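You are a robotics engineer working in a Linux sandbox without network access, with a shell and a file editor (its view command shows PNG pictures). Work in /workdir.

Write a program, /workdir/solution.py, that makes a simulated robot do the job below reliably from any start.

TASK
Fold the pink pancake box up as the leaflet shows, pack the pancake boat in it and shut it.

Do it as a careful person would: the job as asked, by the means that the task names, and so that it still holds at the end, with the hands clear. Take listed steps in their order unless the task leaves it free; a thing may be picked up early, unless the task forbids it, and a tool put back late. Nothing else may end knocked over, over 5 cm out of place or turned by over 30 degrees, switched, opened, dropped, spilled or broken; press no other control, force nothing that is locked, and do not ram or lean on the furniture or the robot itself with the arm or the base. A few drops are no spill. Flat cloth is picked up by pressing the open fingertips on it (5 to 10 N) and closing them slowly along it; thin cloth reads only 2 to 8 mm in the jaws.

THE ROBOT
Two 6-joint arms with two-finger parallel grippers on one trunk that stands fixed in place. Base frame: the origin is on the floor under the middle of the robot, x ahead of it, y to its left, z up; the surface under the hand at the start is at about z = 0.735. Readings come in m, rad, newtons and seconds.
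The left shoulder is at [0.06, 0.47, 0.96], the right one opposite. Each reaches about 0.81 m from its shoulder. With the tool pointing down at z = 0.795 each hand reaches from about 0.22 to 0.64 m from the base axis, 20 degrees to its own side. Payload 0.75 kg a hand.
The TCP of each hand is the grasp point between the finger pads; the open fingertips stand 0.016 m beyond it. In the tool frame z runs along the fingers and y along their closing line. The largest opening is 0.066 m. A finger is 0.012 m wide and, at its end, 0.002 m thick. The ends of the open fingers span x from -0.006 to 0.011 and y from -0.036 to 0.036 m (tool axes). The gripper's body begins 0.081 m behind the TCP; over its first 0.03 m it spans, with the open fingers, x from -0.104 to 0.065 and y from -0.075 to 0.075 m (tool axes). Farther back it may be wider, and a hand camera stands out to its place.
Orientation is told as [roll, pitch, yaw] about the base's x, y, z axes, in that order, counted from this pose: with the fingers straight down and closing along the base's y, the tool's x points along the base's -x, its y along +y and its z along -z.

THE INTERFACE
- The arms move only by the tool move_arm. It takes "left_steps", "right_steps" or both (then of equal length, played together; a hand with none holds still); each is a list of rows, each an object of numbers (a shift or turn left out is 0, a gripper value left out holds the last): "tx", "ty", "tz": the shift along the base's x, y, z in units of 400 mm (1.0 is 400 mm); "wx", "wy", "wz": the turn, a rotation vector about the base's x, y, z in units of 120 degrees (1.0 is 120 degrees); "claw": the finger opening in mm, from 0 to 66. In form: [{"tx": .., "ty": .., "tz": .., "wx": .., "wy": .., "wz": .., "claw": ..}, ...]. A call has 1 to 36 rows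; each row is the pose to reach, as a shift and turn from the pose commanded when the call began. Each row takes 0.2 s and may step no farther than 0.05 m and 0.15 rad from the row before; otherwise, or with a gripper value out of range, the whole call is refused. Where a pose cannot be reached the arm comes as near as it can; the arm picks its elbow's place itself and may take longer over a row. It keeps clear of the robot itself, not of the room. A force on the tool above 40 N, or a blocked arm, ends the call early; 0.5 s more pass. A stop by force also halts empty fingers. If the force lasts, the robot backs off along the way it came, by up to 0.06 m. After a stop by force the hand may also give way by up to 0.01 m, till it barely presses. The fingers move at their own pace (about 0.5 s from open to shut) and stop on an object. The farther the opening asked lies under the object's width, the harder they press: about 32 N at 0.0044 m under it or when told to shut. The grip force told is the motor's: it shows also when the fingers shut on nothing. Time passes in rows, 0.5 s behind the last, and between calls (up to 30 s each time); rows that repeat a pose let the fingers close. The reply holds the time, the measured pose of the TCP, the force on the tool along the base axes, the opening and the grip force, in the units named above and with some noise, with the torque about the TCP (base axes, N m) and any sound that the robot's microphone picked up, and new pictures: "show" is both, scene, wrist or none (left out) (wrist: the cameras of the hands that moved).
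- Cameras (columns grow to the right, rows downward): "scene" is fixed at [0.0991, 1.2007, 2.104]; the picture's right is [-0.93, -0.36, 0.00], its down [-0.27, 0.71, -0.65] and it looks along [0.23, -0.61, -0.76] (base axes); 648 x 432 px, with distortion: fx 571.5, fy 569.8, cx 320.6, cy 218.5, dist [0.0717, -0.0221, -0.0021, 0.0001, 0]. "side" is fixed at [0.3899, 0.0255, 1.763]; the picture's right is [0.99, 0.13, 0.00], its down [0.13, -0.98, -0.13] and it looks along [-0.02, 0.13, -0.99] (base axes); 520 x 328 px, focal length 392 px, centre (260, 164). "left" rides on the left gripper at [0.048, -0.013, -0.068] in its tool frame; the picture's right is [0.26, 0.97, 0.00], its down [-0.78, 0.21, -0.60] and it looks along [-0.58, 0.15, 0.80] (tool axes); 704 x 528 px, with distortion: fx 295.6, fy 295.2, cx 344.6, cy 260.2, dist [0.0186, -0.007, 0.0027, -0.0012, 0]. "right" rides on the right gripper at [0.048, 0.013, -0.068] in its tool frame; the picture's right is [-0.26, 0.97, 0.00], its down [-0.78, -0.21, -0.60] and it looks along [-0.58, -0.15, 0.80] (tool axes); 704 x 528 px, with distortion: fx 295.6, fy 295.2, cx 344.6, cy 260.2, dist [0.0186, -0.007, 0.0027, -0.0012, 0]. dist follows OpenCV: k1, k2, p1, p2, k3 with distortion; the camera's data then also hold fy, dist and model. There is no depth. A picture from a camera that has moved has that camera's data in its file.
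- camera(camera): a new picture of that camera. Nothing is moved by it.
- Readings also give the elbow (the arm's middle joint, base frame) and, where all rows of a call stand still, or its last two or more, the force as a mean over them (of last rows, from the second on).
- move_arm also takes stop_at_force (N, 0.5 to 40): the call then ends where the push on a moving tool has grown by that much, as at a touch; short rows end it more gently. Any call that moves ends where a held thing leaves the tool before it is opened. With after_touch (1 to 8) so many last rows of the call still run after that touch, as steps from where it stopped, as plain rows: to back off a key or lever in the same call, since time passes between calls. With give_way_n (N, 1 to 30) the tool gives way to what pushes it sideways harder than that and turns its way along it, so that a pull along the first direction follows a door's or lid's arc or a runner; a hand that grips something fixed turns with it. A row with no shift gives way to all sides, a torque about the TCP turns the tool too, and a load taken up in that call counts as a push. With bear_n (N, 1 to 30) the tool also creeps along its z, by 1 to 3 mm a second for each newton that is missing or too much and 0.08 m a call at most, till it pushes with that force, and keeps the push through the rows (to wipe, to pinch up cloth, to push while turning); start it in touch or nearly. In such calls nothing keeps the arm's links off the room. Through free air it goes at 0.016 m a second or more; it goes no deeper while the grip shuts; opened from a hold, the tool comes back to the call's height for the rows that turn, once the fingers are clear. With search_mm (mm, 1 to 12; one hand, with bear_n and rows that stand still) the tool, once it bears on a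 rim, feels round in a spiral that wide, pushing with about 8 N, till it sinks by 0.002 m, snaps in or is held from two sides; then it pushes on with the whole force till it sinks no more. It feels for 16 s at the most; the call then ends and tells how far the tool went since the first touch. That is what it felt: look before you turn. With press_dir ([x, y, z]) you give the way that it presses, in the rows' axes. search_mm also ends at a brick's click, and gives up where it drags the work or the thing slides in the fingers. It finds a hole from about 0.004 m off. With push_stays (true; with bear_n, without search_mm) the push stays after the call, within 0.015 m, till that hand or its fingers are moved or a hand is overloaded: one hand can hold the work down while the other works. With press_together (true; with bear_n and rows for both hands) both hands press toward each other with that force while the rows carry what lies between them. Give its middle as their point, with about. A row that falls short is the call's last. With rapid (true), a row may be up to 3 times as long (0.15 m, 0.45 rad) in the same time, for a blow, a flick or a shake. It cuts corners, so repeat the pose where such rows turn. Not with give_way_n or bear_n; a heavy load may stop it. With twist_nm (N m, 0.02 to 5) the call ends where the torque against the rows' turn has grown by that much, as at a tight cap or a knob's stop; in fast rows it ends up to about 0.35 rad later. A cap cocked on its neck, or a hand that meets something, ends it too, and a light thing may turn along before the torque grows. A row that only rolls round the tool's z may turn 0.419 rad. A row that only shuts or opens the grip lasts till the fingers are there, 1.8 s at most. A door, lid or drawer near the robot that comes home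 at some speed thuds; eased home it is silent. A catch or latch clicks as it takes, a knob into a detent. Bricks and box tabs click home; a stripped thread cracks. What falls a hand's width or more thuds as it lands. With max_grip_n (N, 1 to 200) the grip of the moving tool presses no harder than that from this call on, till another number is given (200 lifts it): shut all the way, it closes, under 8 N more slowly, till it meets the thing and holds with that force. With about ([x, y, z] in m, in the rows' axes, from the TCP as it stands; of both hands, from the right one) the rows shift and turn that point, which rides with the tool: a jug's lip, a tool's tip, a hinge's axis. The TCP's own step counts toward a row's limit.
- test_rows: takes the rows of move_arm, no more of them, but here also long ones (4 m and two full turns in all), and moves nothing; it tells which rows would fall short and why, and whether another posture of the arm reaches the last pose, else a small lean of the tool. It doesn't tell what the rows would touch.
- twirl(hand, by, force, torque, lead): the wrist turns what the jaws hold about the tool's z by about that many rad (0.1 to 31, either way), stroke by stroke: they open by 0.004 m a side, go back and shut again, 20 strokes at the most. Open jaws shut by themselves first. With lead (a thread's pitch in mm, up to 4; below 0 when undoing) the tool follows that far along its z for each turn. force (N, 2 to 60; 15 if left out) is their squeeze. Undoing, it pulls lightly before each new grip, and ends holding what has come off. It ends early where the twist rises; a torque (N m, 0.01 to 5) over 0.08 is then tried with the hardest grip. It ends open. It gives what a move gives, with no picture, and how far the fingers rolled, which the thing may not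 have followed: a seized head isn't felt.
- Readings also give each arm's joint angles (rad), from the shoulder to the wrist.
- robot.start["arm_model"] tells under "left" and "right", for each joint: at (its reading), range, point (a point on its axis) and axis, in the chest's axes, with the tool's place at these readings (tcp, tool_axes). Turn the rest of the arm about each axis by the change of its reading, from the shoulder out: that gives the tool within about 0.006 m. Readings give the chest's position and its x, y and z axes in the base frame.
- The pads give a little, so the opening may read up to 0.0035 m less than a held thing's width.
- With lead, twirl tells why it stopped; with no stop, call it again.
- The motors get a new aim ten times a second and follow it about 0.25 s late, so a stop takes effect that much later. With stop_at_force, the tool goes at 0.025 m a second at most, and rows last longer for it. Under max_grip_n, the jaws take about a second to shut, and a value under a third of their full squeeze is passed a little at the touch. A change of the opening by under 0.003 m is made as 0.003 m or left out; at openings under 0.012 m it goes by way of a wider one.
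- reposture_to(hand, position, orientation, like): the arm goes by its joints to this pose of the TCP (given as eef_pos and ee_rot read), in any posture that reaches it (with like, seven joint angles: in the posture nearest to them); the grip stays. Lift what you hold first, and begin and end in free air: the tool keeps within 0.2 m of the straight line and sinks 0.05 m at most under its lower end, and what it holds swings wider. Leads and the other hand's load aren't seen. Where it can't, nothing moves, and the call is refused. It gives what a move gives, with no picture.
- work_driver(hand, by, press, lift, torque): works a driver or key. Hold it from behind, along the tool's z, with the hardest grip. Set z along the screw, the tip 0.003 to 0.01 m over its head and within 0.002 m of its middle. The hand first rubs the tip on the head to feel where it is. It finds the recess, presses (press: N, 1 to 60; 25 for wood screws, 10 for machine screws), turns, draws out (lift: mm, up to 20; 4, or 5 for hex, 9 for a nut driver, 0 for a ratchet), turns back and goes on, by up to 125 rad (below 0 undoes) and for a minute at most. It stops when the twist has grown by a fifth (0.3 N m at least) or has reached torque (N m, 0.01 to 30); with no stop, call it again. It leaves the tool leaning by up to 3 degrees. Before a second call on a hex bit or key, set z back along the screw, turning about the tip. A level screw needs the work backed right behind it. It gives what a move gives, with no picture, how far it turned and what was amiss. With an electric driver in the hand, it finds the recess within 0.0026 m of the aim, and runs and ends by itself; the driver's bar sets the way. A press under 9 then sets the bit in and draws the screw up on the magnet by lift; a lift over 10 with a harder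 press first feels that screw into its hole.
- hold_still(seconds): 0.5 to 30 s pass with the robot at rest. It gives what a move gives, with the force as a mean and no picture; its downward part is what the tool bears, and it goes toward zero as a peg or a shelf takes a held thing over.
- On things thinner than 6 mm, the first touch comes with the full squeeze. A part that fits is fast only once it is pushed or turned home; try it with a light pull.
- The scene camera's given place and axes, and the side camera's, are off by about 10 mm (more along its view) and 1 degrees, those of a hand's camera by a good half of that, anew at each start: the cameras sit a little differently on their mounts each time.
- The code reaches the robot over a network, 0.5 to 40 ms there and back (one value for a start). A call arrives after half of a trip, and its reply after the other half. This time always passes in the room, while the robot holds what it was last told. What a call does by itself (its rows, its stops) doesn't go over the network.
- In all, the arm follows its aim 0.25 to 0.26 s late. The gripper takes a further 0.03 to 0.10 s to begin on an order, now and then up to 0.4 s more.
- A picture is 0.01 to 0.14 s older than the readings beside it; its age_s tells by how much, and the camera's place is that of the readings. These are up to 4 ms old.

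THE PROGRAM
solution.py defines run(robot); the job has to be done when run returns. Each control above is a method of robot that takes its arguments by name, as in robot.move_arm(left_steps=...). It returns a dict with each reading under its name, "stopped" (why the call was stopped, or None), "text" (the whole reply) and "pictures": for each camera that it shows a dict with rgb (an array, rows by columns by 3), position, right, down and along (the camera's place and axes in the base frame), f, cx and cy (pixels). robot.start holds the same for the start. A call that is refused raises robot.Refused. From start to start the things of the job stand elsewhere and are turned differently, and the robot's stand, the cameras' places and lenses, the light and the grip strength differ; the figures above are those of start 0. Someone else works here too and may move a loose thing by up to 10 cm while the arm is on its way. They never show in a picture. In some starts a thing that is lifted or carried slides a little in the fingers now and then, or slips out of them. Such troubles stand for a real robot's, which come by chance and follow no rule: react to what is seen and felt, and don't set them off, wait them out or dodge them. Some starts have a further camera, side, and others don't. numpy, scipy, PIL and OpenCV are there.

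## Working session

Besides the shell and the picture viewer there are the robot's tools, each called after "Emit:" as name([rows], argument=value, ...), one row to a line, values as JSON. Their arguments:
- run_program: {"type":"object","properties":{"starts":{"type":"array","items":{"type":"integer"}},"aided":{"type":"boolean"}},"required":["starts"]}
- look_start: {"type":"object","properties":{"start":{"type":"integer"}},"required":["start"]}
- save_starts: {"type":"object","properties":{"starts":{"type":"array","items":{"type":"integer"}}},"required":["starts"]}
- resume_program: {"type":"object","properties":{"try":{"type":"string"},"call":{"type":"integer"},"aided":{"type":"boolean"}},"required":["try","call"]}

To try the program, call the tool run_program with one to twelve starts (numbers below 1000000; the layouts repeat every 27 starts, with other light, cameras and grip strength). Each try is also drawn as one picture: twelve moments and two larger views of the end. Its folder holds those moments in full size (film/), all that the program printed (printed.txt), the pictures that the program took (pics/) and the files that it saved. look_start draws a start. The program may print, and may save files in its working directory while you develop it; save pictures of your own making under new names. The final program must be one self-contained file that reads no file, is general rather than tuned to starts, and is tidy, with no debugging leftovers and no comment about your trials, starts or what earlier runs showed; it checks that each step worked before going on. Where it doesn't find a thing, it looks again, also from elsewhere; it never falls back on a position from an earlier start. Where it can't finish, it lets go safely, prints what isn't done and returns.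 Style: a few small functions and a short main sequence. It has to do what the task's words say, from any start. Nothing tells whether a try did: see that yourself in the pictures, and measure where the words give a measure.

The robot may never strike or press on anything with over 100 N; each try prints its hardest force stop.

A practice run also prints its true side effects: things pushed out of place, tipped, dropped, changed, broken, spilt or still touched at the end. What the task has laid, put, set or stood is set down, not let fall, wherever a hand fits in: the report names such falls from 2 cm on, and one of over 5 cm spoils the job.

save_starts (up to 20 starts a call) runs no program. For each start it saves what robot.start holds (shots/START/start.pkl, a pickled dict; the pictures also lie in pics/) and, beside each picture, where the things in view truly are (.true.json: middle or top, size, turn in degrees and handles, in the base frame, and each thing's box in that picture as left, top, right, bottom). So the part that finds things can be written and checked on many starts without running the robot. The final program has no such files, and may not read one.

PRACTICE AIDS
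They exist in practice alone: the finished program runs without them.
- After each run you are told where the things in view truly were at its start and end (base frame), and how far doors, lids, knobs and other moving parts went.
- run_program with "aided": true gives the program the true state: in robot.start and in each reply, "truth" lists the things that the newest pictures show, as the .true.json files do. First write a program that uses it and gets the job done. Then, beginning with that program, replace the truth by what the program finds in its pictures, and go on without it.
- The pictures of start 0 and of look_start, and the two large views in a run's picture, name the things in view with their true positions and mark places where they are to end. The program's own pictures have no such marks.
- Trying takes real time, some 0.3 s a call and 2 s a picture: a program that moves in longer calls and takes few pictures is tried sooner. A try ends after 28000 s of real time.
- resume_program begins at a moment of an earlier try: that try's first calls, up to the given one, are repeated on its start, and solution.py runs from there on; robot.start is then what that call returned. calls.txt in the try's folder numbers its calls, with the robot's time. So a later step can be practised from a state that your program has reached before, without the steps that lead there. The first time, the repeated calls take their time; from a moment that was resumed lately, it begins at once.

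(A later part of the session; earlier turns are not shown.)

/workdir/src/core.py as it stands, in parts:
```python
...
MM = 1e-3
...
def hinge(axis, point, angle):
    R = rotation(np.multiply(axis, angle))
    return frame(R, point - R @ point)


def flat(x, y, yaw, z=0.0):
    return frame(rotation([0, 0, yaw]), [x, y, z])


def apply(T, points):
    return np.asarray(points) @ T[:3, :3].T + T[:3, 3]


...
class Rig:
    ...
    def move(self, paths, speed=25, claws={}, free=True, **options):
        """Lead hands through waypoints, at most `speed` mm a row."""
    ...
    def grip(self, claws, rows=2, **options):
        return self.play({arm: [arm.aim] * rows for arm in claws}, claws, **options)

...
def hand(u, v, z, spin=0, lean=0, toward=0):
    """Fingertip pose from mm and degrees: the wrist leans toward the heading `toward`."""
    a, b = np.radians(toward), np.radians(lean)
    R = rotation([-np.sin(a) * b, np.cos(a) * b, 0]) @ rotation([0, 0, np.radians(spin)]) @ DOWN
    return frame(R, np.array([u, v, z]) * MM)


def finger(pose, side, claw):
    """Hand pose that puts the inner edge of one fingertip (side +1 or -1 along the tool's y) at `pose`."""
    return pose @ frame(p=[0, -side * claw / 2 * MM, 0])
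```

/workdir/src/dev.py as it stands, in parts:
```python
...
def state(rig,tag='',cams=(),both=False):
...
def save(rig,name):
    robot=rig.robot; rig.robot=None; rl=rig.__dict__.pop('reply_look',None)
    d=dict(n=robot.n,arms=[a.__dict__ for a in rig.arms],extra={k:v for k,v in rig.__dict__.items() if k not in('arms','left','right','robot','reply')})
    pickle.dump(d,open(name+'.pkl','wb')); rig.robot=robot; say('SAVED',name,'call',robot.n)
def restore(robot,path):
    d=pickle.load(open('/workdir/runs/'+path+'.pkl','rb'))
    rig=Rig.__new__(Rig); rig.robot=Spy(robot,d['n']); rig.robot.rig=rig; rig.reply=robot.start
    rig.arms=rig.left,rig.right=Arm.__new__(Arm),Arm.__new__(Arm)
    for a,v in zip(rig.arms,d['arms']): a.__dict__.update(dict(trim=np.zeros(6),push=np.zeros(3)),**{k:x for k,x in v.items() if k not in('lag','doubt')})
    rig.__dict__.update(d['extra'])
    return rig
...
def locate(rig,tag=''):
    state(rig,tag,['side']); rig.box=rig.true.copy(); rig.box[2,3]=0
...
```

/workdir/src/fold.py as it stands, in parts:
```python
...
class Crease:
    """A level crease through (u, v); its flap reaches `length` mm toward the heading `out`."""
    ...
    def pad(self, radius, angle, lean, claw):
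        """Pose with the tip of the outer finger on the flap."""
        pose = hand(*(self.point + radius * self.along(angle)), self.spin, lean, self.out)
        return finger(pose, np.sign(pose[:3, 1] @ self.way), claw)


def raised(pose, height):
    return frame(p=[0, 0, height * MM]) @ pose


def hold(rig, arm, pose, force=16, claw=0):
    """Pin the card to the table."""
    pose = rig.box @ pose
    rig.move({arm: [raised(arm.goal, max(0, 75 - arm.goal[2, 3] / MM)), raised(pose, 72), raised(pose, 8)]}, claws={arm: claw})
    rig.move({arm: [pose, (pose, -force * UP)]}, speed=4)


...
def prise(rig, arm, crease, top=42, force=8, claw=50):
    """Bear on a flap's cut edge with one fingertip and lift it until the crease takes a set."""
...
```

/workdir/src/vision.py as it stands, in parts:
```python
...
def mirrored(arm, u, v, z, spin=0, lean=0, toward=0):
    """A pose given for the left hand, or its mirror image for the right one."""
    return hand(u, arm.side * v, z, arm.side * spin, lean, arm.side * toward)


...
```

```bash
cd /workdir && cat src/vision.py src/fold.py src/dev.py src/exp.py; cat mk.sh lg.sh lp.sh
```

```text
# ---------------------------------------------------------------- pictures

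CARD = 3.0
RIM = [[(-116.8, 10.5), (-116.8, 95)], [(-115, 95), (-113, 124), (-99, 149.5), (-65, 149.5)],
       [(-56, 163), (-53, 218.5), (-43, 218.5)], [(-19, 218.5), (19, 218.5)], [(43, 218.5), (53, 218.5), (56, 163)],
       [(65, 149.5), (99, 149.5), (113, 124), (114.5, 104)],
       [(128, 107), (142, 119), (168, 135.5), (207.5, 135.5), (225, 87)],
       [(233, 82.5), (260, 82.5), (272, 79.4), (280.4, 71), (283.5, 59.5), (283.5, 0)],
       [(20, 89), (42, 89)], [(-42, 89), (-20, 89)], [(42, 93.5), (20, 93.5)], [(-20, 93.5), (-42, 93.5)]]


def camera_pose(picture):
    axes = np.transpose([picture["right"], picture["down"], picture["along"]])
    return frame(Rotation.from_matrix(axes).as_matrix(), picture["position"])


def project(picture, camera, points):
    p = apply(inv(camera), points)
    depth = np.maximum(p[..., 2], 1e-3)
    x, y = np.clip(p[..., 0] / depth, -2, 2), np.clip(p[..., 1] / depth, -2, 2)
    k1, k2, p1, p2, k3 = picture.get("dist", np.zeros(5))
    r = x * x + y * y
    g = 1 + r * (k1 + r * (k2 + r * k3))
    return np.stack([picture["f"] * (x * g + 2 * p1 * x * y + p2 * (r + 2 * x * x)) + picture["cx"],
                     picture.get("fy", picture["f"]) * (y * g + p1 * (r + 2 * y * y) + 2 * p2 * x * y) + picture["cy"]], -1)


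def smooth(picture):
    if "smooth" not in picture:
        picture["smooth"] = cv2.GaussianBlur(picture["rgb"].astype(np.float32), (0, 0), 0.8) + 8
    return picture["smooth"]


def is_pink(rgb):
    return (rgb[..., 2] > 0.8 * rgb[..., 1]) & (rgb[..., 0] > 1.1 * rgb[..., 1]) & (rgb[..., 0] > 80)


def blank_edges(step=6):
    """Points on the flat blank's outline, with the way along it and the way out of it."""
    rows = []
    for line in RIM:
        for a, b in zip(np.array(line[:-1]), np.array(line[1:])):
            n, t = max(1, int(np.linalg.norm(b - a) / step)), unit(b - a)
            for k in range(n):
                u, v = a + (b - a) * (k + 0.5) / n
                rows += [[[u, s * v, CARD], [t[0], s * t[1], 0], [-t[1], s * t[0], 0]] for s in (1, -1)]
    return np.array(rows) * MM


def finger_edges(width):
    """The same for the fingers as the hand camera sees them, about the point between the tips."""
    rows, w = [], width / MM / 2 - 0.2
    for s in (1, -1):
        for k in np.linspace(4, 35, 10):
            rows.append([[4.9 + 0.202 * k, s * (w + 2.3 + 0.433 * k), -k], [0.202, s * 0.433, -1], [1, s, 0]])
            rows.append([[-4.9 - 0.359 * k, s * (w + 0.099 * k), -k], [-0.359, s * 0.099, -1], [-1, -s, 0]])
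        rows += [[[x, s * w, 0], [1, 0, 0], [0, -s, 1]] for x in np.linspace(-3, 3, 6)]
    return np.array(rows) * MM


def card_step(inside, outside):
    return (inside[..., 2] - outside[..., 2]) * is_pink(inside) * (outside[..., 0] > 70)


def finger_step(inside, outside):
    return (outside[..., 0] - inside[..., 0]) * (inside.max(-1) < 130)


def match_edges(picture, camera, edges, reach, contrast):
    """Search across each expected edge; gives the edge points that show, their pixels and normals."""
    image, points = smooth(picture), edges[:, 0]
    at = project(picture, camera, points)
    along = project(picture, camera, points + edges[:, 1]) - at
    normal = unit(np.stack([along[:, 1], -along[:, 0]], 1) + 1e-9)
    normal *= np.sign(np.sum(normal * (project(picture, camera, points + edges[:, 2]) - at), 1))[:, None]
    offsets = np.arange(-reach - 3, reach + 3.1, 0.5)
    line = at[:, None] + normal[:, None] * offsets[:, None]
    colours = np.stack([map_coordinates(image[..., k], [line[..., 1], line[..., 0]], order=1, cval=np.nan) for k in range(3)], -1)
    slope = np.abs(colours[:, 5:-7] - colours[:, 7:-5]).max(-1)
    score = np.nan_to_num(slope * (contrast(colours[:, :-12], colours[:, 12:]) > 15))
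    best, rows = np.clip(score.argmax(1), 1, score.shape[1] - 2), np.arange(len(points))
    a, b, c = (slope[rows, best + k] for k in (-1, 0, 1))
    shift = offsets[6:-6][best] + np.clip(0.25 * (a - c) / np.minimum(a - 2 * b + c, -1e-6), -0.5, 0.5)
    seen = (score[rows, best] > 4) & np.isfinite(shift)
    return points[seen], (at + normal * shift[:, None])[seen], normal[seen]


def misfit(picture, camera, match):
    points, pixels, normals = match
    return np.sum((project(picture, camera, points) - pixels) * normals, 1)


def fit_edges(residual, x, spread, reach):
    """Robust least squares; `spread` is how far each unknown may lie from zero."""
    count = len(residual(x))
    scale = max(0.4, reach / 6)

    def cost(x):
        r = residual(x) / scale
        return np.r_[np.sign(r) * np.sqrt(np.log1p(r * r)) * 0.5, x / spread]
    return least_squares(cost, x, x_scale=spread, max_nfev=12).x if count else x


class Calibration:
    """Finds an arm's joint zeros, camera seat and place beside the flat blank."""
    SPREAD = np.r_[[0.03] * 2, 0.1, [0.03] * 3, [0.002, 0.01, 0.01, 0.03, 0.03, 0.04], [0.008] * 3, [0.005] * 3]

    def __init__(self, arm):
        self.arm, self.base, self.mount = arm, arm.base, arm.mount
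        self.x, self.views = np.r_[np.zeros(6), arm.zero, np.zeros(6)], []

    def unpack(self, x):
        return twist(x[:6]) @ self.base, x[6:12], self.mount @ twist(x[12:])

    def residual(self, x):
        base, zero, mount = self.unpack(x)
        parts = []
        for picture, q, card, fingers in self.views:
            parts.append(misfit(picture, base @ self.arm.chain(q + zero)[0] @ mount, card))
            parts.append(misfit(picture, mount, fingers))
        return np.concatenate(parts)

    def add(self, picture):
        arm, edges = self.arm, blank_edges()
        self.views.append(None)
        for reach in (40, 25, 15, 8, 4, 3) if len(self.views) < 3 else (15, 6, 3):
            self.views[-1] = (picture, arm.q, match_edges(picture, arm.pose() @ arm.mount, edges, reach, card_step),
                              match_edges(picture, arm.mount, finger_edges(arm.width), min(reach, 25), finger_step))
            self.x = fit_edges(self.residual, self.x, self.SPREAD, reach)
            arm.base, arm.zero, arm.mount = self.unpack(self.x)
        arm.goal = arm.pose()
        miss = np.abs(misfit(picture, arm.pose() @ arm.mount, self.views[-1][2]))
        return np.sum(miss < 1), len(miss), np.sum(np.abs(misfit(picture, arm.mount, self.views[-1][3])) < 1)


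VIEWS = [(20, 120, 150, 0, 20, 130), (0, 130, 90, -60, 25, 90), (20, 110, 110, -110, 10, 60), (-30, 150, 60, -40, 35, 100),
         (30, 120, 100, 10, 35, 60), (-20, 110, 130, -20, 25, 170), (60, 120, 110, -140, 30, 110), (10, 110, 70, -70, 0, 0)]


def mirrored(arm, u, v, z, spin=0, lean=0, toward=0):
    """A pose given for the left hand, or its mirror image for the right one."""
    return hand(u, arm.side * v, z, arm.side * spin, lean, arm.side * toward)


def calibrate(rig):
    fits = [Calibration(arm) for arm in rig.arms]
    for view in VIEWS:
        rig.move({arm: [mirrored(arm, *view)] for arm in rig.arms})
        for fit in fits:
            fit.add(rig.look(fit.arm.name))


# ---------------------------------------------------------------- folding

UP = np.array([0.0, 0.0, 1.0])


class Crease:
    """A level crease through (u, v); its flap reaches `length` mm toward the heading `out`."""

    def __init__(self, u, v, out, length, spin=0):
        self.point, self.out, self.length, self.spin = np.array([u, v, 1.0]), out, length, spin
        self.way = np.array([np.cos(np.radians(out)), np.sin(np.radians(out)), 0])

    def along(self, angle):
        return self.way * np.cos(np.radians(angle)) + UP * np.sin(np.radians(angle))

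    def pad(self, radius, angle, lean, claw):
        """Pose with the tip of the outer finger on the flap."""
        pose = hand(*(self.point + radius * self.along(angle)), self.spin, lean, self.out)
        return finger(pose, np.sign(pose[:3, 1] @ self.way), claw)


def raised(pose, height):
    return frame(p=[0, 0, height * MM]) @ pose


def hold(rig, arm, pose, force=16, claw=0):
    """Pin the card to the table."""
    pose = rig.box @ pose
    rig.move({arm: [raised(arm.goal, max(0, 75 - arm.goal[2, 3] / MM)), raised(pose, 72), raised(pose, 8)]}, claws={arm: claw})
    rig.move({arm: [pose, (pose, -force * UP)]}, speed=4)


def leave(rig, arm, height=75):
    rig.move({arm: [arm.goal, raised(arm.goal, max(0, height - arm.goal[2, 3] / MM))]}, free=False)


def prise(rig, arm, crease, top=42, force=8, claw=50):
    """Bear on a flap's cut edge with one fingertip and lift it until the crease takes a set."""
    box, reach = rig.box, crease.length

    def bear(angle):
        push = -force * crease.along(angle) + min(1.5, angle / 12) * crease.along(angle + 90)
        return box @ crease.pad(reach - 1, angle, 5, claw), box[:3, :3] @ push
    outside = box @ crease.pad(reach + 3, 0, 5, claw)
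    rig.move({arm: [raised(outside, 72), raised(outside, 6)]}, claws={arm: claw})
    rig.move({arm: [(raised(outside, -0.7), -UP)] + [bear(a) for a in np.arange(0, top + 1, 3)]}, speed=2)
    state(rig,'  prised',['side'])
    rig.move({arm: [box @ crease.pad(reach + 1, top, 5, claw), box @ crease.pad(reach + 9, top - 5, 10, claw)]}, speed=4, free=False)


def overfold(rig, arm, crease, top, seconds, claw=50, lean=25):
    """Reach under a raised flap and lay it over."""
    box, reach = rig.box, crease.length
    path = [crease.pad(reach + 9, 20, lean, claw), crease.pad(reach + 6, 5, lean, claw), crease.pad(reach - 5, 6, lean, claw)]
    arc = [crease.pad(reach - 11, angle, lean, claw) for angle in np.r_[np.arange(20, top, 12), top]]
    rig.move({arm: [box @ pose for pose in path + arc]}, speed=6, claws={arm: claw}, free=False)
    state(rig,'  over',['side'])
    rig.robot.hold_still(seconds=seconds)
    back = [crease.pad(reach - 11, angle, lean, claw) for angle in np.arange(top - 15, 60, -15)] + [crease.pad(reach + 25, 65, lean, claw)]
    rig.move({arm: [box @ pose for pose in back]}, speed=10, free=False)


import pickle, os, time
np.set_printoptions(suppress=True, linewidth=170)
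SHORT={'left':'L','right':'R','front':'f','back':'b','wall':'W','outer':'o','inner':'i','top':'t','ear':'E','lid':'lid','wing':'wing','tuck':'tuck','flap':''}
def true_box(truth):
    T={t['name']:t for t in truth}
    b=T.get('pink pancake box')
    if b is None: return None
    yaw=np.radians(b['yaw']+90)
    ys=[]
    for n,s in(('left outer wall',0),('right outer wall',np.pi),('front wall',-np.pi/2),('back wall',np.pi/2)):
        t=T.get('pink pancake box '+n)
        if t: ys.append((np.arctan2(t['axis'][1],t['axis'][0])+s-yaw+np.pi)%(2*np.pi)-np.pi)
    if ys: yaw+=np.mean(ys)
    return flat(b['centre'][0],b['centre'][1],yaw,b['centre'][2]-.001)
def state(rig,tag='',cams=(),both=False):
    truth={}
    for t in rig.reply.get('truth',[]): truth[t['name']]=t
    for c in cams:
        rig.look(c)
        for t in rig.reply_look.get('truth',[]): truth[t['name']]=t
    s=''
    B=true_box(truth.values())
    if B is not None:
        B=inv(rig.W)@B; rig.true=B; s+='box %s %.1f t%s '%((B[:3,3]/MM).round().astype(int),np.degrees(np.arctan2(B[1,0],B[0,0])),truth['pink pancake box']['tilt'])
    rig.angles={''.join(SHORT[w] for w in n.split()[3:]):t['now'] for n,t in truth.items() if 'now' in t and n.startswith('pink')}
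    s+=' '.join('%s=%.1f'%kv for kv in sorted(rig.angles.items()) if abs(kv[1])>.5)
    for a in rig.arms:
        with open('wrench.pkl','ab') as f: pickle.dump((a.name,a.aim,a.q,a.way,a.force,rig.reply[a.name+'_wrist_torque']),f)
        if both or a.name+'_steps' in rig.last: s+=' | %s tip %s err %s F %s'%(a.name[0],(a.pose()[:3,3]/MM).round(1),(gap(a.goal,a.pose())[0]/MM).round(1),a.force.round().astype(int))
    c=clearance(rig.left.pose(),rig.right.pose()); s+=' CLEAR %d'%c if c<15 else ''
    extra=[l for l in rig.reply['text'].split('\n') if any(w in l for w in('sound','heard','click','stopped in','reach','thud'))]
    say('#%d'%rig.robot.n,tag,s,*extra)
def say(*a):
    with open('log.txt','a') as f: f.write(' '.join(map(str,a))+'\n')
class Spy:
    def __init__(s,robot,n=0): s.r=robot; s.start=robot.start; s.n=n; s.Refused=robot.Refused; s.rig=None
    def __getattr__(s,k):
        f=getattr(s.r,k)
        def g(**kw):
            r=f(**kw); s.n+=1
            if s.rig is not None and k=='move_arm': s.rig.last=kw
            return r
        return g
def save(rig,name):
    robot=rig.robot; rig.robot=None; rl=rig.__dict__.pop('reply_look',None)
    d=dict(n=robot.n,arms=[a.__dict__ for a in rig.arms],extra={k:v for k,v in rig.__dict__.items() if k not in('arms','left','right','robot','reply')})
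    pickle.dump(d,open(name+'.pkl','wb')); rig.robot=robot; say('SAVED',name,'call',robot.n)
def restore(robot,path):
    d=pickle.load(open('/workdir/runs/'+path+'.pkl','rb'))
    rig=Rig.__new__(Rig); rig.robot=Spy(robot,d['n']); rig.robot.rig=rig; rig.reply=robot.start
    rig.arms=rig.left,rig.right=Arm.__new__(Arm),Arm.__new__(Arm)
    for a,v in zip(rig.arms,d['arms']): a.__dict__.update(dict(trim=np.zeros(6),push=np.zeros(3)),**{k:x for k,x in v.items() if k not in('lag','doubt')})
    rig.__dict__.update(d['extra'])
    return rig
def begin(robot):
    rig=Rig(Spy(robot)); rig.robot.rig=rig; rig.last={}
    rig.W=true_box(robot.start['truth'])
    for a in rig.arms: a.base=inv(rig.W); rig.sync(a,a.q)
    return rig


def locate(rig,tag=''):
    state(rig,tag,['side']); rig.box=rig.true.copy(); rig.box[2,3]=0
def clearance(A,B):
    g=np.stack(np.meshgrid(np.linspace(-107,62,9),np.linspace(-75,75,9),[-97,-127,-160]),-1).reshape(-1,3)*MM
    lo,hi=np.array([-107,-75,-160])*MM,np.array([62,75,-97])*MM
    d=[]
    for P,Q in((A,B),(B,A)):
        p=apply(inv(Q)@P,g); o=np.maximum(lo-p,p-hi); d.append(np.where(o.max(1)>0,np.linalg.norm(np.maximum(o,0),axis=1),o.max(1)).min())
    return min(d)/MM
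def run(robot):
    rig=restore(robot,'011_start10/cal'); L,R=rig.arms
    locate(rig)
    for arm,other in((R,L),(L,R)):
        s=arm.side
        rig.move({arm:[mirrored(arm,60,170,85)]})
        hold(rig,other,finger(hand(82,-s*68,3.3),s,56),claw=56); locate(rig,'held')
        ear=Crease(82,s*95,s*90,54.5)
        prise(rig,arm,ear); state(rig,'free',['side'])
        overfold(rig,arm,ear,166,3); state(rig,'free',['side'])
        leave(rig,other)
    save(rig,'ears')
    hold(rig,R,hand(-20,-60,3.8,0,20,-90)); locate(rig,'held')
    def earpose(a,lean):
        p=apply(hinge([0,-1,0],np.array([59,0,1.5]),np.radians(a)),[59+32,95,1.5+30])
        return rig.box@hand(*p,0,lean,0)
    rig.move({L:[raised(earpose(0,15),50),earpose(0,15)]},claws={L:30})
    rig.grip({L:0},4); state(rig,'gripped w=%.1f'%(L.width/MM),['side'])
    for a in (15,30,50,70,88):
        rig.move({L:[earpose(b,15-b*0.5) for b in np.linspace(a-15,a,4)[1:]]},speed=4,free=False); state(rig,'wall %d'%a,['side'])
    state(rig,'up',['scene','left','right'],both=True)
    save(rig,'up')
#!/bin/sh
cd /workdir/src; cat "$@" > ../solution.py; python3 -m py_compile ../solution.py
#!/bin/sh
cd /workdir/runs; d=$(ls -dt */ | head -1); echo $d; cat $d/log.txt
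#!/bin/bash
# lp.sh n cols scale : montage of last n pictures of the newest run
cd /workdir/runs; d=$(ls -dt */ | head -1); python3 ../tmp/mont.py ../tmp/a.png ${2:-2} ${3:-0.8} $(ls $d/pics/*.png | tail -${1:-4})
```

View /workdir/tmp/a.png

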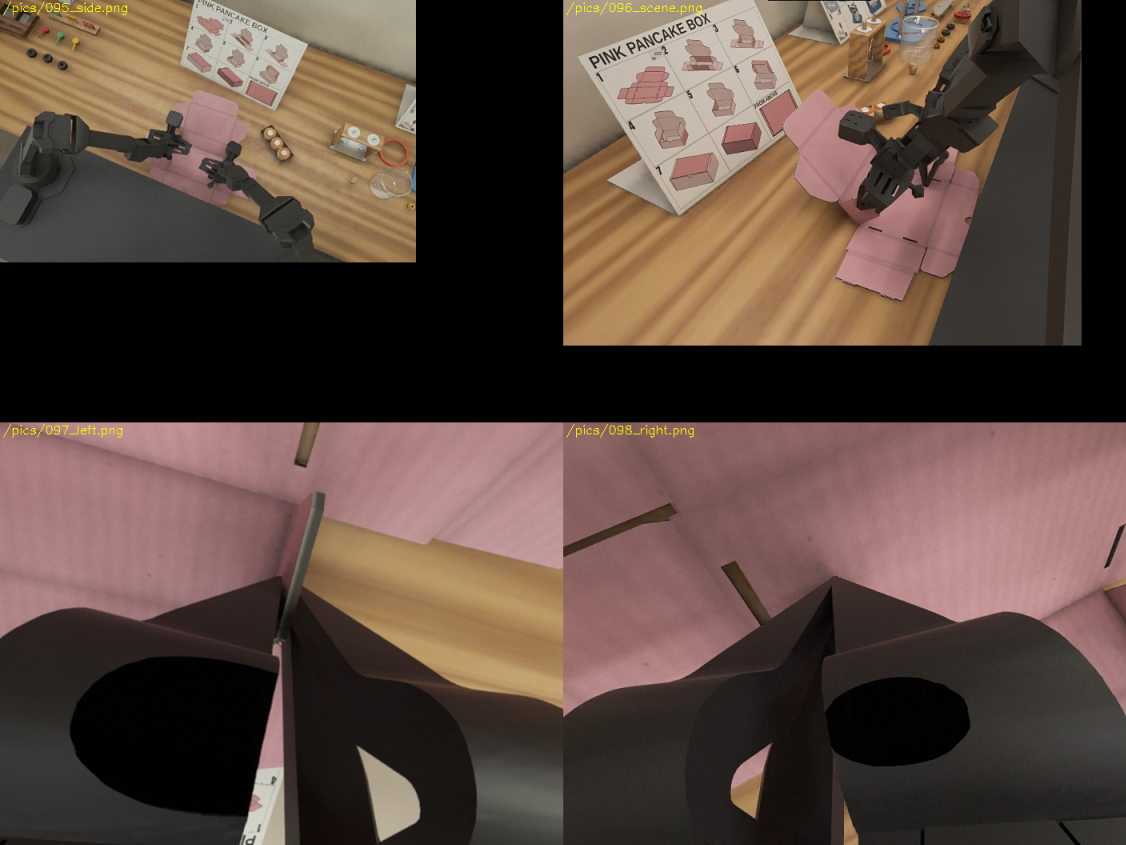

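```bash
cd /workdir && ./lg.sh; ls runs | tail -5; ls start0/pics; nproc; free -g
```

```text
021_start10/
#29  box [0 0 0] -0.0 t0  | l tip [ -1.8 157.   79.5] err [-1.8 -3.  -0.5] F [ 5 -6 -3] | r tip [  -1.5 -158.1   80.5] err [-1.5  1.9  0.5] F [ 5  6 -2]
#33 held box [ 0 -1  1] -0.0 t0  | l tip [82.  93.8  3.4] err [ 0.  -2.2  0.1] F [-3  4 24]
#36   prised box [ 0 -1  1] -0.0 t0 RbE=40.7 | r tip [  79.4 -110.3   39.1] err [-2.6  0.6  0.1] F [-1 -9  2]
#38 free box [ 0 -1  1] -0.0 t0 RbE=15.5 | r tip [  82.1 -122.9   41.7] err [ 0.  -0.8 -1.8] F [ 7  6 -3]
#41   over box [ 0 -1  1] -0.0 t0 RbE=170.0 | r tip [ 82.9 -32.   20.9] err [ 0.9 -0.9 -1.1] F [-5 -5  4]
#44 free box [ 0 -1  1] -0.0 t0 RbE=98.4 | r tip [  81.2 -107.1   81.2] err [-0.8 -0.2 -2.4] F [ 6  5 -3]
#49 held box [ 0 -1  1] -0.0 t0 RbE=98.4 | r tip [ 84.5 -96.8   2.7] err [ 2.5  0.2 -0.6] F [-5 -5 22]
#52   prised box [ 0 -1  1] -0.0 t0 LbE=46.1 RbE=98.4 | l tip [ 82.1 107.2  42.8] err [ 0.  -1.7  3.8] F [-4 10  6]
#54 free box [ 0 -1  1] -0.0 t0 LbE=19.3 RbE=98.4 | l tip [ 82.2 120.   42.3] err [ 0.2 -0.1 -1.3] F [ 6 -6 -3]
#57   over box [ 1 -1  1] -0.0 t0 LbE=169.8 RbE=98.4 | l tip [84.  29.8 21.7] err [ 1.9  0.7 -0.4] F [-4  6  3]
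#60 free box [ 1 -1  1] -0.0 t0 LbE=98.4 RbE=98.4 | l tip [ 82.1 105.2  82.2] err [ 0.   0.3 -1.4] F [ 5 -5 -4]
SAVED ears call 61
#64 held box [ 1 -1  0] -0.0 t0 LbE=98.4 RbE=98.4 | r tip [-19.7 -61.7   3. ] err [ 0.2 -0.7 -0.8] F [ 0  1 24]
#67 gripped w=1.8 box [ 1 -1  0] -0.0 t0 LbE=89.4 RbE=98.4 | l tip [91.9 94.4 29. ] err [-0.1  0.4 -2.5] F [1 1 5]
#69 wall 15 box [-2  1  1] 1.1 t0 LbE=90.0 RbE=98.4 bW=7.1 | l tip [83.9 97.3 32.8] err [ 0.7  3.3 -5.9] F [ 10 -10  -7]
#71 wall 30 box [-4  2  1] 2.3 t0 LbE=89.7 RbE=98.4 bW=14.4 | l tip [75.4 99.9 36.5] err [ 2.7  5.9 -6.9] F [10 -9 -8]
#73 wall 50 box [-6  3  1] 4.0 t0 LbE=89.6 RbE=98.4 bW=24.3 | l tip [ 63.9 102.4  40.1] err [ 6.3  8.4 -5.2] F [ 8 -7 -8]
#75 wall 70 box [-7  3  0] 4.6 t0 LbE=89.1 RbE=98.4 bW=35.0 | l tip [ 55.4 103.   42.7] err [12.6  8.9  0.9] F [ 8 -5 -2]
#77 wall 88 box [-7  3  0] 4.6 t0 LbE=89.5 RbE=98.3 bW=44.6 | l tip [ 48.4 102.   43.7] err [17.2  7.9  9.1] F [ 3  4 16]
#80 up box [-7  3  0] 4.6 t0 LbE=89.6 RbE=98.3 bW=44.6 | l tip [ 48.4 102.   43.7] err [17.2  7.9  9.1] F [ 3  4 16] | r tip [-22.4 -60.1   3.1] err [-2.4  0.9 -0.7] F [ 0  4 22]
SAVED up call 80
017_start10
018_start10
019_start10
020_start10
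021_start10
000_left.json
000_left.png
000_right.json
000_right.png
000_scene.json
000_scene.png
000_side.json
000_side.png
2
               total        used        free      shared  buff/cache   available
Mem:               3           0           3           0           0           3
Swap:              0           0           0
```

View /workdir/start0/pics/000_scene.png

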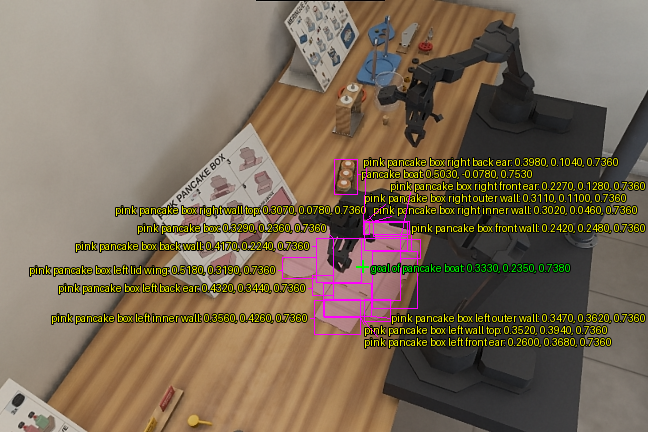

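```bash
cd /workdir && cat > src/exp.py <<'EOF'
def run(robot):
    rig=restore(robot,'011_start10/cal'); L,R=rig.arms
    locate(rig)
    arm,other=R,L; s=-1
    rig.move({arm:[mirrored(arm,60,170,85)]})
    hold(rig,other,finger(hand(82,-s*68,3.3),s,56),claw=56); locate(rig,'held')
    ear=Crease(82,s*95,s*90,54.5); box=rig.box
    prise(rig,arm,ear); state(rig,'free',['side'])
    reach=54.5; lean=25; claw=50
    P=lambda r,a: box@ear.pad(r,a,lean,claw)
    rig.move({arm:[P(reach+9,20),P(reach+6,5),P(reach-5,6),P(reach-11,20)]},speed=6,free=False)
    for t in (0,3,10,30,30,60,120):
        rig.move({arm:[P(reach-11,a) for a in (35,50,65,80,90)]},speed=8,free=False); t0=rig.reply['t']
        k=t
        while k>0: rig.robot.hold_still(seconds=min(k,30)); k-=30
        state(rig,'held %d'%t,['side']); t1=rig.reply_look['t']
        rig.move({arm:[P(reach-11,a) for a in (75,60,45,30)]},speed=12,free=False); state(rig,'  rest after %.1f'%(t1-t0),['side'])
    rig.robot.hold_still(seconds=30); state(rig,'  later',['side'])
    rig.move({arm:[P(reach+15,30),P(reach+15,70),P(reach+15,110),P(reach-8,115)]},speed=10,free=False)
    for lo,t in ((50,0),(30,0),(10,0),(10,30)):
        rig.move({arm:[P(reach-8,a) for a in np.arange(110,lo+5,-10)]},speed=8,free=False)
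        if t: rig.robot.hold_still(seconds=t)
        state(rig,'reverse %d %d'%(lo,t),['side'])
        rig.move({arm:[P(reach-8,a) for a in np.arange(lo+10,116,15)]},speed=12,free=False); state(rig,'  rest',['side'])
EOF
./mk.sh core.py vision.py fold.py dev.py exp.py
```

```text
(no output)
```

Emit:
resume_program(try="011_start10", call=28, aided=true)

```text
start 10: the program crashed; ended at 65 s after 13 calls; force stops 0; side effects: pancake box back is still touched; pancake box right back ear is still touched; pancake box left back ear is still touched; picture: runs/022_start10/film.png
truly, at the start (base frame, m): pink pancake box middle [0.305, 0.002, 0.736], turned -92.0 degrees; pancake boat middle [0.484, -0.24, 0.753], turned 55.0 degrees; pink pancake box inside top [0.309, 0.001, 0.738], turned -92.0 degrees; pink pancake box left outer wall middle [0.309, 0.129, 0.736], turned to -0.0 degrees (shut 90.0, open 0.0); pink pancake box left back ear middle [0.395, 0.12, 0.736], turned to 0.0 degrees (shut 90.0, open 0.0); pink pancake box left wall top middle [0.31, 0.161, 0.736], turned to 0.0 degrees (shut 90.0, open 0.0); pink pancake box left inner wall middle [0.311, 0.193, 0.736], turned to 0.0 degrees (shut 90.0, open 0.0); pink pancake box right inner wall middle [0.3, -0.19, 0.736], turned to 0.0 degrees (shut 90.0, open 0.0); pink pancake box back wall middle [0.393, -0.001, 0.736], turned to -0.0 degrees (shut 90.0, open 0.0); pink pancake box left front ear middle [0.222, 0.125, 0.736], turned to -0.0 degrees (shut 90.0, open 0.0); pink pancake box right wall top middle [0.301, -0.158, 0.736], turned to 0.0 degrees (shut 90.0, open 0.0); pink pancake box left lid wing middle [0.484, 0.105, 0.736], turned to 0.0 degrees (shut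 90.0, open 0.0); pink pancake box right outer wall middle [0.302, -0.126, 0.736], turned to -0.0 degrees (shut 90.0, open 0.0); pink pancake box front wall middle [0.218, 0.004, 0.736], turned to 0.0 degrees (shut 90.0, open 0.0); pink pancake box right back ear middle [0.389, -0.122, 0.736], turned to 0.0 degrees (shut 90.0, open 0.0); pink pancake box lid middle [0.48, -0.003, 0.736], turned to -0.0 degrees (shut 90.0, open 0.0)
truly, at the end (base frame, m): pink pancake box middle [0.305, 0.001, 0.737], turned -92.0 degrees; pancake boat middle [0.484, -0.24, 0.753], turned 55.0 degrees; pink pancake box inside top [0.309, 0.001, 0.738], turned -92.0 degrees; pink pancake box left back ear middle [0.396, 0.12, 0.736], turned to -0.0 degrees (shut 90.0, open 0.0); pink pancake box right back ear middle [0.389, -0.098, 0.763], turned to 86.4 degrees (shut 90.0, open 0.0); pink pancake box left outer wall middle [0.309, 0.129, 0.737], turned to 0.0 degrees (shut 90.0, open 0.0); pink pancake box left lid wing middle [0.484, 0.105, 0.737], turned to 0.0 degrees (shut 90.0, open 0.0); pink pancake box back wall middle [0.393, -0.001, 0.736], turned to -0.0 degrees (shut 90.0, open 0.0); pink pancake box left wall top middle [0.31, 0.161, 0.737], turned to -0.0 degrees (shut 90.0, open 0.0); pink pancake box right lid wing middle [0.478, -0.112, 0.737], turned to 0.0 degrees (shut 90.0, open 0.0); pink pancake box right outer wall middle [0.302, -0.126, 0.737], turned to -0.0 degrees (shut 90.0, open 0.0); pink pancake box left inner wall middle [0.311, 0.193, 0.737], turned to -0.0 degrees (shut 90.0, open 0.0); pink pancake box lid middle [0.48, -0.004, 0.737], turned to 0.0 degrees (shut 90.0, open 0.0); pink pancake box right wall top middle [0.301, -0.158, 0.737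], turned to -0.0 degrees (shut 90.0, open 0.0); pink pancake box right inner wall middle [0.3, -0.19, 0.737], turned to -0.0 degrees (shut 90.0, open 0.0); pink pancake box left front ear middle [0.222, 0.125, 0.737], turned to -0.0 degrees (shut 90.0, open 0.0)
truly, parts that move: pink pancake box left outer wall turns from 90 (shut) to 0 (open) degrees: -0 at the start, -0 to -0 on the way, 0 at the end; pink pancake box left back ear turns from 90 (shut) to 0 (open) degrees: 0 at the start, 0 to 0 on the way, -0 at the end; pink pancake box left wall top turns from 90 (shut) to 0 (open) degrees: 0 at the start, 0 to 0 on the way, -0 at the end; pink pancake box left inner wall turns from 90 (shut) to 0 (open) degrees: 0 at the start, 0 to 0 on the way, -0 at the end; pink pancake box right inner wall turns from 90 (shut) to 0 (open) degrees: 0 at the start, 0 to 0 on the way, -0 at the end; pink pancake box back wall turns from 90 (shut) to 0 (open) degrees: -0 at the start, -0 to -0 on the way, -0 at the end; pink pancake box left front ear turns from 90 (shut) to 0 (open) degrees: -0 at the start, -0 to -0 on the way, -0 at the end; pink pancake box right wall top turns from 90 (shut) to 0 (open) degrees: 0 at the start, 0 to 0 on the way, -0 at the end
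Traceback (most recent call last):
  File "solution.py", line 551, in run
    state(rig,'held %d'%t,['side']); t1=rig.reply_look['t']
                                        ~~~~~~~~~~~~~~^^^^^
KeyError: 't'
```

```bash
cd /workdir && ./lg.sh
```

```text
022_start10/
#29  box [0 0 0] -0.0 t0  | l tip [ -1.8 157.   79.5] err [-1.8 -3.  -0.5] F [ 5 -6 -3] | r tip [  -1.5 -158.1   80.5] err [-1.5  1.9  0.5] F [ 5  6 -2]
#33 held box [ 0 -1  1] -0.0 t0  | l tip [81.4 95.3  3.3] err [-0.6 -0.7 -0. ] F [-4  4 24]
#36   prised box [0 0 1] -0.0 t0 RbE=41.5 | r tip [  79.6 -109.7   39.7] err [-2.5  1.2  0.7] F [-2 -9  2]
#38 free box [0 0 1] -0.0 t0 RbE=16.4 | r tip [  81.5 -122.9   41.9] err [-0.5 -0.8 -1.6] F [ 6  6 -4]
#41 held 0 box [ 0 -1  1] -0.0 t0 RbE=86.4 | r tip [ 82.8 -75.6  54. ] err [ 0.8 -2.3 -1.1] F [-5 -6  2]
```

```bash
cd /workdir && sed -i "s/t1=rig.reply_look\['t'\]/t1=t0+t/" src/exp.py && ./mk.sh core.py vision.py fold.py dev.py exp.py
```

```text
(no output)
```

Emit:
resume_program(try="011_start10", call=28, aided=true)

```text
start 10: the program ran to its end; ended at 444 s after 69 calls; force stops 0; side effects: pancake box back is still touched; pancake box left back ear is still touched; picture: runs/023_start10/film.png
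truly, at the start (base frame, m): pink pancake box middle [0.305, 0.002, 0.736], turned -92.0 degrees; pancake boat middle [0.484, -0.24, 0.753], turned 55.0 degrees; pink pancake box inside top [0.309, 0.001, 0.738], turned -92.0 degrees; pink pancake box left outer wall middle [0.309, 0.129, 0.736], turned to -0.0 degrees (shut 90.0, open 0.0); pink pancake box left back ear middle [0.395, 0.12, 0.736], turned to 0.0 degrees (shut 90.0, open 0.0); pink pancake box left wall top middle [0.31, 0.161, 0.736], turned to 0.0 degrees (shut 90.0, open 0.0); pink pancake box left inner wall middle [0.311, 0.193, 0.736], turned to 0.0 degrees (shut 90.0, open 0.0); pink pancake box right inner wall middle [0.3, -0.19, 0.736], turned to 0.0 degrees (shut 90.0, open 0.0); pink pancake box back wall middle [0.393, -0.001, 0.736], turned to -0.0 degrees (shut 90.0, open 0.0); pink pancake box left front ear middle [0.222, 0.125, 0.736], turned to -0.0 degrees (shut 90.0, open 0.0); pink pancake box right wall top middle [0.301, -0.158, 0.736], turned to 0.0 degrees (shut 90.0, open 0.0); pink pancake box left lid wing middle [0.484, 0.105, 0.736], turned to 0.0 degrees (shut 90.0, open 0.0); pink pancake box right outer wall middle [0.302, -0.126, 0.736], turned to -0.0 degrees (shut 90.0, open 0.0); pink pancake box front wall middle [0.218, 0.004, 0.736], turned to 0.0 degrees (shut 90.0, open 0.0); pink pancake box right back ear middle [0.389, -0.122, 0.736], turned to 0.0 degrees (shut 90.0, open 0.0); pink pancake box lid middle [0.48, -0.003, 0.736], turned to -0.0 degrees (shut 90.0, open 0.0)
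truly, at the end (base frame, m): pink pancake box middle [0.306, 0.001, 0.737], turned -92.0 degrees; pancake boat middle [0.484, -0.24, 0.753], turned 55.0 degrees; pink pancake box inside top [0.31, 0.001, 0.738], turned -92.0 degrees; pink pancake box left back ear middle [0.396, 0.119, 0.736], turned to -0.0 degrees (shut 90.0, open 0.0); pink pancake box right back ear middle [0.389, -0.121, 0.747], turned to 23.1 degrees (shut 90.0, open 0.0); pink pancake box left outer wall middle [0.31, 0.128, 0.737], turned to 0.0 degrees (shut 90.0, open 0.0); pink pancake box left lid wing middle [0.485, 0.104, 0.737], turned to 0.0 degrees (shut 90.0, open 0.0); pink pancake box back wall middle [0.394, -0.002, 0.736], turned to 0.0 degrees (shut 90.0, open 0.0); pink pancake box left wall top middle [0.311, 0.161, 0.737], turned to -0.0 degrees (shut 90.0, open 0.0); pink pancake box right lid wing middle [0.478, -0.113, 0.737], turned to 0.0 degrees (shut 90.0, open 0.0); pink pancake box right outer wall middle [0.302, -0.127, 0.737], turned to -0.0 degrees (shut 90.0, open 0.0); pink pancake box left inner wall middle [0.311, 0.192, 0.737], turned to 0.0 degrees (shut 90.0, open 0.0); pink pancake box lid middle [0.48, -0.004, 0.736], turned to 0.0 degrees (shut 90.0, open 0.0); pink pancake box right wall top middle [0.301, -0.159, 0.737], turned to -0.0 degrees (shut 90.0, open 0.0); pink pancake box right inner wall middle [0.3, -0.191, 0.737], turned to 0.0 degrees (shut 90.0, open 0.0); pink pancake box left front ear middle [0.223, 0.124, 0.737], turned to -0.0 degrees (shut 90.0, open 0.0)
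truly, parts that move: pink pancake box left outer wall turns from 90 (shut) to 0 (open) degrees: -0 at the start, -0 to -0 on the way, 0 at the end; pink pancake box left back ear turns from 90 (shut) to 0 (open) degrees: 0 at the start, 0 to 0 on the way, -0 at the end; pink pancake box left wall top turns from 90 (shut) to 0 (open) degrees: 0 at the start, 0 to 0 on the way, -0 at the end; pink pancake box left inner wall turns from 90 (shut) to 0 (open) degrees: 0 at the start, 0 to 0 on the way, 0 at the end; pink pancake box right inner wall turns from 90 (shut) to 0 (open) degrees: 0 at the start, 0 to 0 on the way, 0 at the end; pink pancake box back wall turns from 90 (shut) to 0 (open) degrees: -0 at the start, -0 to -0 on the way, 0 at the end; pink pancake box left front ear turns from 90 (shut) to 0 (open) degrees: -0 at the start, -0 to -0 on the way, -0 at the end; pink pancake box right wall top turns from 90 (shut) to 0 (open) degrees: 0 at the start, 0 to 0 on the way, -0 at the end
```

```bash
cd /workdir && ./lg.sh | cut -c1-110
```

```text
023_start10/
#29  box [0 0 0] -0.0 t0  | l tip [ -1.8 157.   79.5] err [-1.8 -3.  -0.5] F [ 5 -6 -3] | r tip [  -1.5 -158.1
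#33 held box [ 0 -1  1] -0.0 t0  | l tip [81.4 95.3  3.3] err [-0.6 -0.7 -0. ] F [-4  4 24]
#36   prised box [0 0 1] -0.0 t0 RbE=39.9 | r tip [  80.  -110.9   38.3] err [-2.  -0.  -0.7] F [-2 -9  2]
#38 free box [0 0 1] -0.0 t0 RbE=15.5 | r tip [  82.2 -123.2   41.4] err [ 0.2 -1.1 -2.2] F [ 6  6 -4]
#41 held 0 box [ 0 -1  1] -0.0 t0 RbE=86.6 | r tip [ 82.6 -75.4  54.1] err [ 0.5 -2.1 -1. ] F [-5 -6  2]
#43   rest after 0.0 box [ 0 -1  1] -0.0 t0 RbE=41.9 | r tip [  82.6 -111.3   32.7] err [ 0.5 -0.3 -0.6] F [2 
#46 held 3 box [ 0 -1  1] -0.0 t0 RbE=87.0 | r tip [ 83.1 -75.8  52.9] err [ 1.1 -2.5 -2.1] F [-5 -6  1]
#48   rest after 3.0 box [ 0 -1  1] -0.0 t0 RbE=48.2 | r tip [  82.4 -110.7   32.2] err [ 0.4  0.3 -1.1] F [1 
#51 held 10 box [ 0 -1  1] -0.0 t0 RbE=88.4 | r tip [ 82.8 -75.5  52.6] err [ 0.8 -2.2 -2.4] F [-5 -6  2]
#53   rest after 10.0 box [ 0 -1  1] -0.0 t0 RbE=50.9 | r tip [  81.1 -111.6   32.1] err [-0.9 -0.6 -1.2] F [1
#56 held 30 box [ 0 -1  1] -0.0 t0 RbE=89.6 | r tip [ 82.5 -75.9  53.7] err [ 0.5 -2.6 -1.4] F [-6 -6  0]
#58   rest after 30.0 box [ 0 -1  1] -0.0 t0 RbE=51.9 | r tip [  81.5 -110.1   32.4] err [-0.5  0.9 -0.9] F [1
#61 held 30 box [ 1 -1  1] -0.0 t0 RbE=91.5 | r tip [ 82.9 -74.   53.1] err [ 0.9 -0.7 -1.9] F [-5 -5  1]
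#63   rest after 30.0 box [ 1 -1  1] -0.0 t0 RbE=53.0 | r tip [  81.5 -110.5   32.8] err [-0.5  0.5 -0.5] F [2
#67 held 60 box [ 1 -1  1] -0.0 t0 RbE=90.1 | r tip [ 82.8 -74.8  53.1] err [ 0.8 -1.5 -1.9] F [-5 -6  2]
#69   rest after 60.0 box [ 1 -1  1] -0.0 t0 RbE=53.0 | r tip [  81.  -111.    32.5] err [-1.  -0.  -0.8] F [1
#75 held 120 box [ 1 -1  1] -0.0 t0 RbE=89.7 | r tip [ 83.1 -76.1  53.4] err [ 1.1 -2.7 -1.6] F [-6 -6  1]
#77   rest after 120.0 box [ 1 -1  1] -0.0 t0 RbE=53.0 | r tip [  82.4 -110.4   33.5] err [0.4 0.6 0.2] F [2 1
#79   later box [ 1 -1  1] -0.0 t0 RbE=53.0 | r tip [  82.4 -110.4   33.5] err [0.4 0.6 0.2] F [2 1 3]
#82 reverse 50 0 box [ 1 -1  1] -0.0 t0 RbE=50.9 | r tip [ 81.4 -97.2  50.3] err [-0.6 -0.6 -1.6] F [ 6  5 -3]
#84   rest box [ 1 -1  1] -0.0 t0 RbE=49.6 | r tip [ 81.8 -61.7  55.2] err [-0.2 -0.4 -1.3] F [-4 -5  2]
#86 reverse 30 0 box [ 1 -1  1] -0.0 t0 RbE=33.2 | r tip [  81.8 -108.9   40.5] err [-0.2  0.  -0.9] F [2 1 3]
#88   rest box [ 1 -1  1] -0.0 t0 RbE=42.1 | r tip [ 82.4 -55.1  52.6] err [ 0.4 -1.4 -1.1] F [-5 -5  2]
#90 reverse 10 0 box [ 1 -1  1] -0.0 t0 RbE=14.6 | r tip [  82.  -117.3   27.1] err [ 0.  -0.2 -0.4] F [1 1 3]
#92   rest box [ 1 -1  1] -0.0 t0 RbE=32.0 | r tip [ 82.  -58.7  54.2] err [ 0.  -1.2 -1.1] F [-5 -5  2]
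#95 reverse 10 30 box [ 1 -1  1] -0.0 t0 RbE=9.3 | r tip [  81.7 -116.2   26.5] err [-0.3  0.8 -0.9] F [2 1 3]
#97   rest box [ 1 -1  1] -0.0 t0 RbE=23.1 | r tip [ 82.  -58.6  54.3] err [-0.1 -1.2 -0.9] F [-6 -4  1]
```

```bash
cd /workdir
cat > src/exp.py <<'EOF'
def ear_grip(arm, wall, lean, h=32, s=30):
    p=apply(hinge([0,-1,0],np.array([59,0,1.5]),np.radians(wall)),[59+h,95*arm.side,1.5+s])
    return hand(*p,0,lean,0)
def run(robot):
    rig=restore(robot,'021_start10/ears'); L,R=rig.arms
    locate(rig); box=rig.box
    rig.move({R:[mirrored(R,0,190,90)], L:[raised(box@ear_grip(L,0,28),60),box@ear_grip(L,0,28)]},claws={L:30})
    rig.grip({L:0},4); state(rig,'gripped w=%.1f'%(L.width/MM),['side'])
    for a0,a1 in ((0,20),(20,45),(45,68)):
        rig.move({L:[flat(max(0,b-25)/43*.05,0,0)@box@ear_grip(L,b,28-b) for b in np.linspace(a0,a1,5)[1:]]},speed=5,free=False); state(rig,'wall %d'%a1,['side'])
    rig.robot.hold_still(seconds=6)
    save(rig,'raised')
    locate(rig); box=rig.box
    def lidpt(a,r=60): 
        top=np.array([59+58*np.cos(np.radians(68)),-50,58*np.sin(np.radians(68))]); return box@hand(*(top+r*np.array([np.cos(np.radians(a)),0,np.sin(np.radians(a))])),0,35,-130)
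    rig.move({R:[lidpt(95)]},claws={R:0})
    for a in (55,40,20,0):
        rig.move({R:[lidpt(a+8),lidpt(a)]},speed=5,free=False); state(rig,'lid %d'%a,['side'])
    state(rig,'',['scene'])
EOF
./mk.sh core.py vision.py fold.py dev.py exp.py
```

```text
(no output)
```

Emit:
resume_program(try="021_start10", call=61, aided=true)

```text
start 10: the program ran to its end; ended at 142 s after 22 calls; force stops 0; side effects: pancake box left back ear is still touched; picture: runs/024_start10/film.png
truly, at the start (base frame, m): pink pancake box middle [0.305, 0.002, 0.736], turned -92.0 degrees; pancake boat middle [0.484, -0.24, 0.753], turned 55.0 degrees; pink pancake box inside top [0.309, 0.001, 0.738], turned -92.0 degrees; pink pancake box left outer wall middle [0.309, 0.129, 0.736], turned to -0.0 degrees (shut 90.0, open 0.0); pink pancake box left back ear middle [0.395, 0.12, 0.736], turned to 0.0 degrees (shut 90.0, open 0.0); pink pancake box left wall top middle [0.31, 0.161, 0.736], turned to 0.0 degrees (shut 90.0, open 0.0); pink pancake box left inner wall middle [0.311, 0.193, 0.736], turned to 0.0 degrees (shut 90.0, open 0.0); pink pancake box right inner wall middle [0.3, -0.19, 0.736], turned to 0.0 degrees (shut 90.0, open 0.0); pink pancake box back wall middle [0.393, -0.001, 0.736], turned to -0.0 degrees (shut 90.0, open 0.0); pink pancake box left front ear middle [0.222, 0.125, 0.736], turned to -0.0 degrees (shut 90.0, open 0.0); pink pancake box right wall top middle [0.301, -0.158, 0.736], turned to 0.0 degrees (shut 90.0, open 0.0); pink pancake box left lid wing middle [0.484, 0.105, 0.736], turned to 0.0 degrees (shut 90.0, open 0.0); pink pancake box right outer wall middle [0.302, -0.126, 0.736], turned to -0.0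 degrees (shut 90.0, open 0.0); pink pancake box front wall middle [0.218, 0.004, 0.736], turned to 0.0 degrees (shut 90.0, open 0.0); pink pancake box right back ear middle [0.389, -0.122, 0.736], turned to 0.0 degrees (shut 90.0, open 0.0); pink pancake box lid middle [0.48, -0.003, 0.736], turned to -0.0 degrees (shut 90.0, open 0.0)
truly, at the end (base frame, m): pink pancake box middle [0.313, 0.001, 0.738], turned -91.0 degrees; pancake boat middle [0.484, -0.24, 0.753], turned 55.0 degrees; pink pancake box inside top [0.317, 0.001, 0.74], turned -91.0 degrees; pink pancake box left back ear middle [0.393, 0.094, 0.773], turned to 89.9 degrees (shut 90.0, open 0.0); pink pancake box right lid wing middle [0.481, -0.111, 0.773], turned to 0.1 degrees (shut 90.0, open 0.0); pink pancake box lid middle [0.482, -0.003, 0.773], turned to -0.2 degrees (shut 90.0, open 0.0); pink pancake box right back ear middle [0.389, -0.092, 0.773], turned to 98.3 degrees (shut 90.0, open 0.0); pink pancake box back wall middle [0.4, -0.001, 0.748], turned to 14.8 degrees (shut 90.0, open 0.0); pink pancake box left lid wing middle [0.486, 0.106, 0.773], turned to 0.2 degrees (shut 90.0, open 0.0); pink pancake box left outer wall middle [0.315, 0.128, 0.738], turned to 0.3 degrees (shut 90.0, open 0.0); pink pancake box left wall top middle [0.316, 0.161, 0.738], turned to -0.0 degrees (shut 90.0, open 0.0); pink pancake box tuck flap middle [0.562, -0.004, 0.796], turned to -0.0 degrees (shut 90.0, open 0.0); pink pancake box left inner wall middle [0.316, 0.192, 0.739], turned to -0.0 degrees (shut 90.0, open 0.0); pink pancake box right outer wall middle [0.31, -0.127, 0.738], turned to -0.0 degrees (shut 90.0, open 0.0); pink pancake box left front ear middle [0.228, 0.123,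 0.737], turned to 0.2 degrees (shut 90.0, open 0.0); pink pancake box right wall top middle [0.31, -0.159, 0.738], turned to -0.0 degrees (shut 90.0, open 0.0)
truly, parts that move: pink pancake box left outer wall turns from 90 (shut) to 0 (open) degrees: -0 at the start, -0 to 0.3 on the way, 0.3 at the end; pink pancake box left back ear turns from 90 (shut) to 0 (open) degrees: 0 at the start, 0 to 169.9 on the way, 89.9 at the end; pink pancake box left wall top turns from 90 (shut) to 0 (open) degrees: 0 at the start, 0 to 0 on the way, -0 at the end; pink pancake box left inner wall turns from 90 (shut) to 0 (open) degrees: 0 at the start, 0 to 0 on the way, -0 at the end; pink pancake box right inner wall turns from 90 (shut) to 0 (open) degrees: 0 at the start, 0 to 0 on the way, -0 at the end; pink pancake box back wall turns from 90 (shut) to 0 (open) degrees: -0 at the start, -0 to 15.1 on the way, 14.8 at the end; pink pancake box left front ear turns from 90 (shut) to 0 (open) degrees: -0 at the start, -0 to 0.2 on the way, 0.2 at the end; pink pancake box right wall top turns from 90 (shut) to 0 (open) degrees: 0 at the start, 0 to 0 on the way, -0 at the end
```

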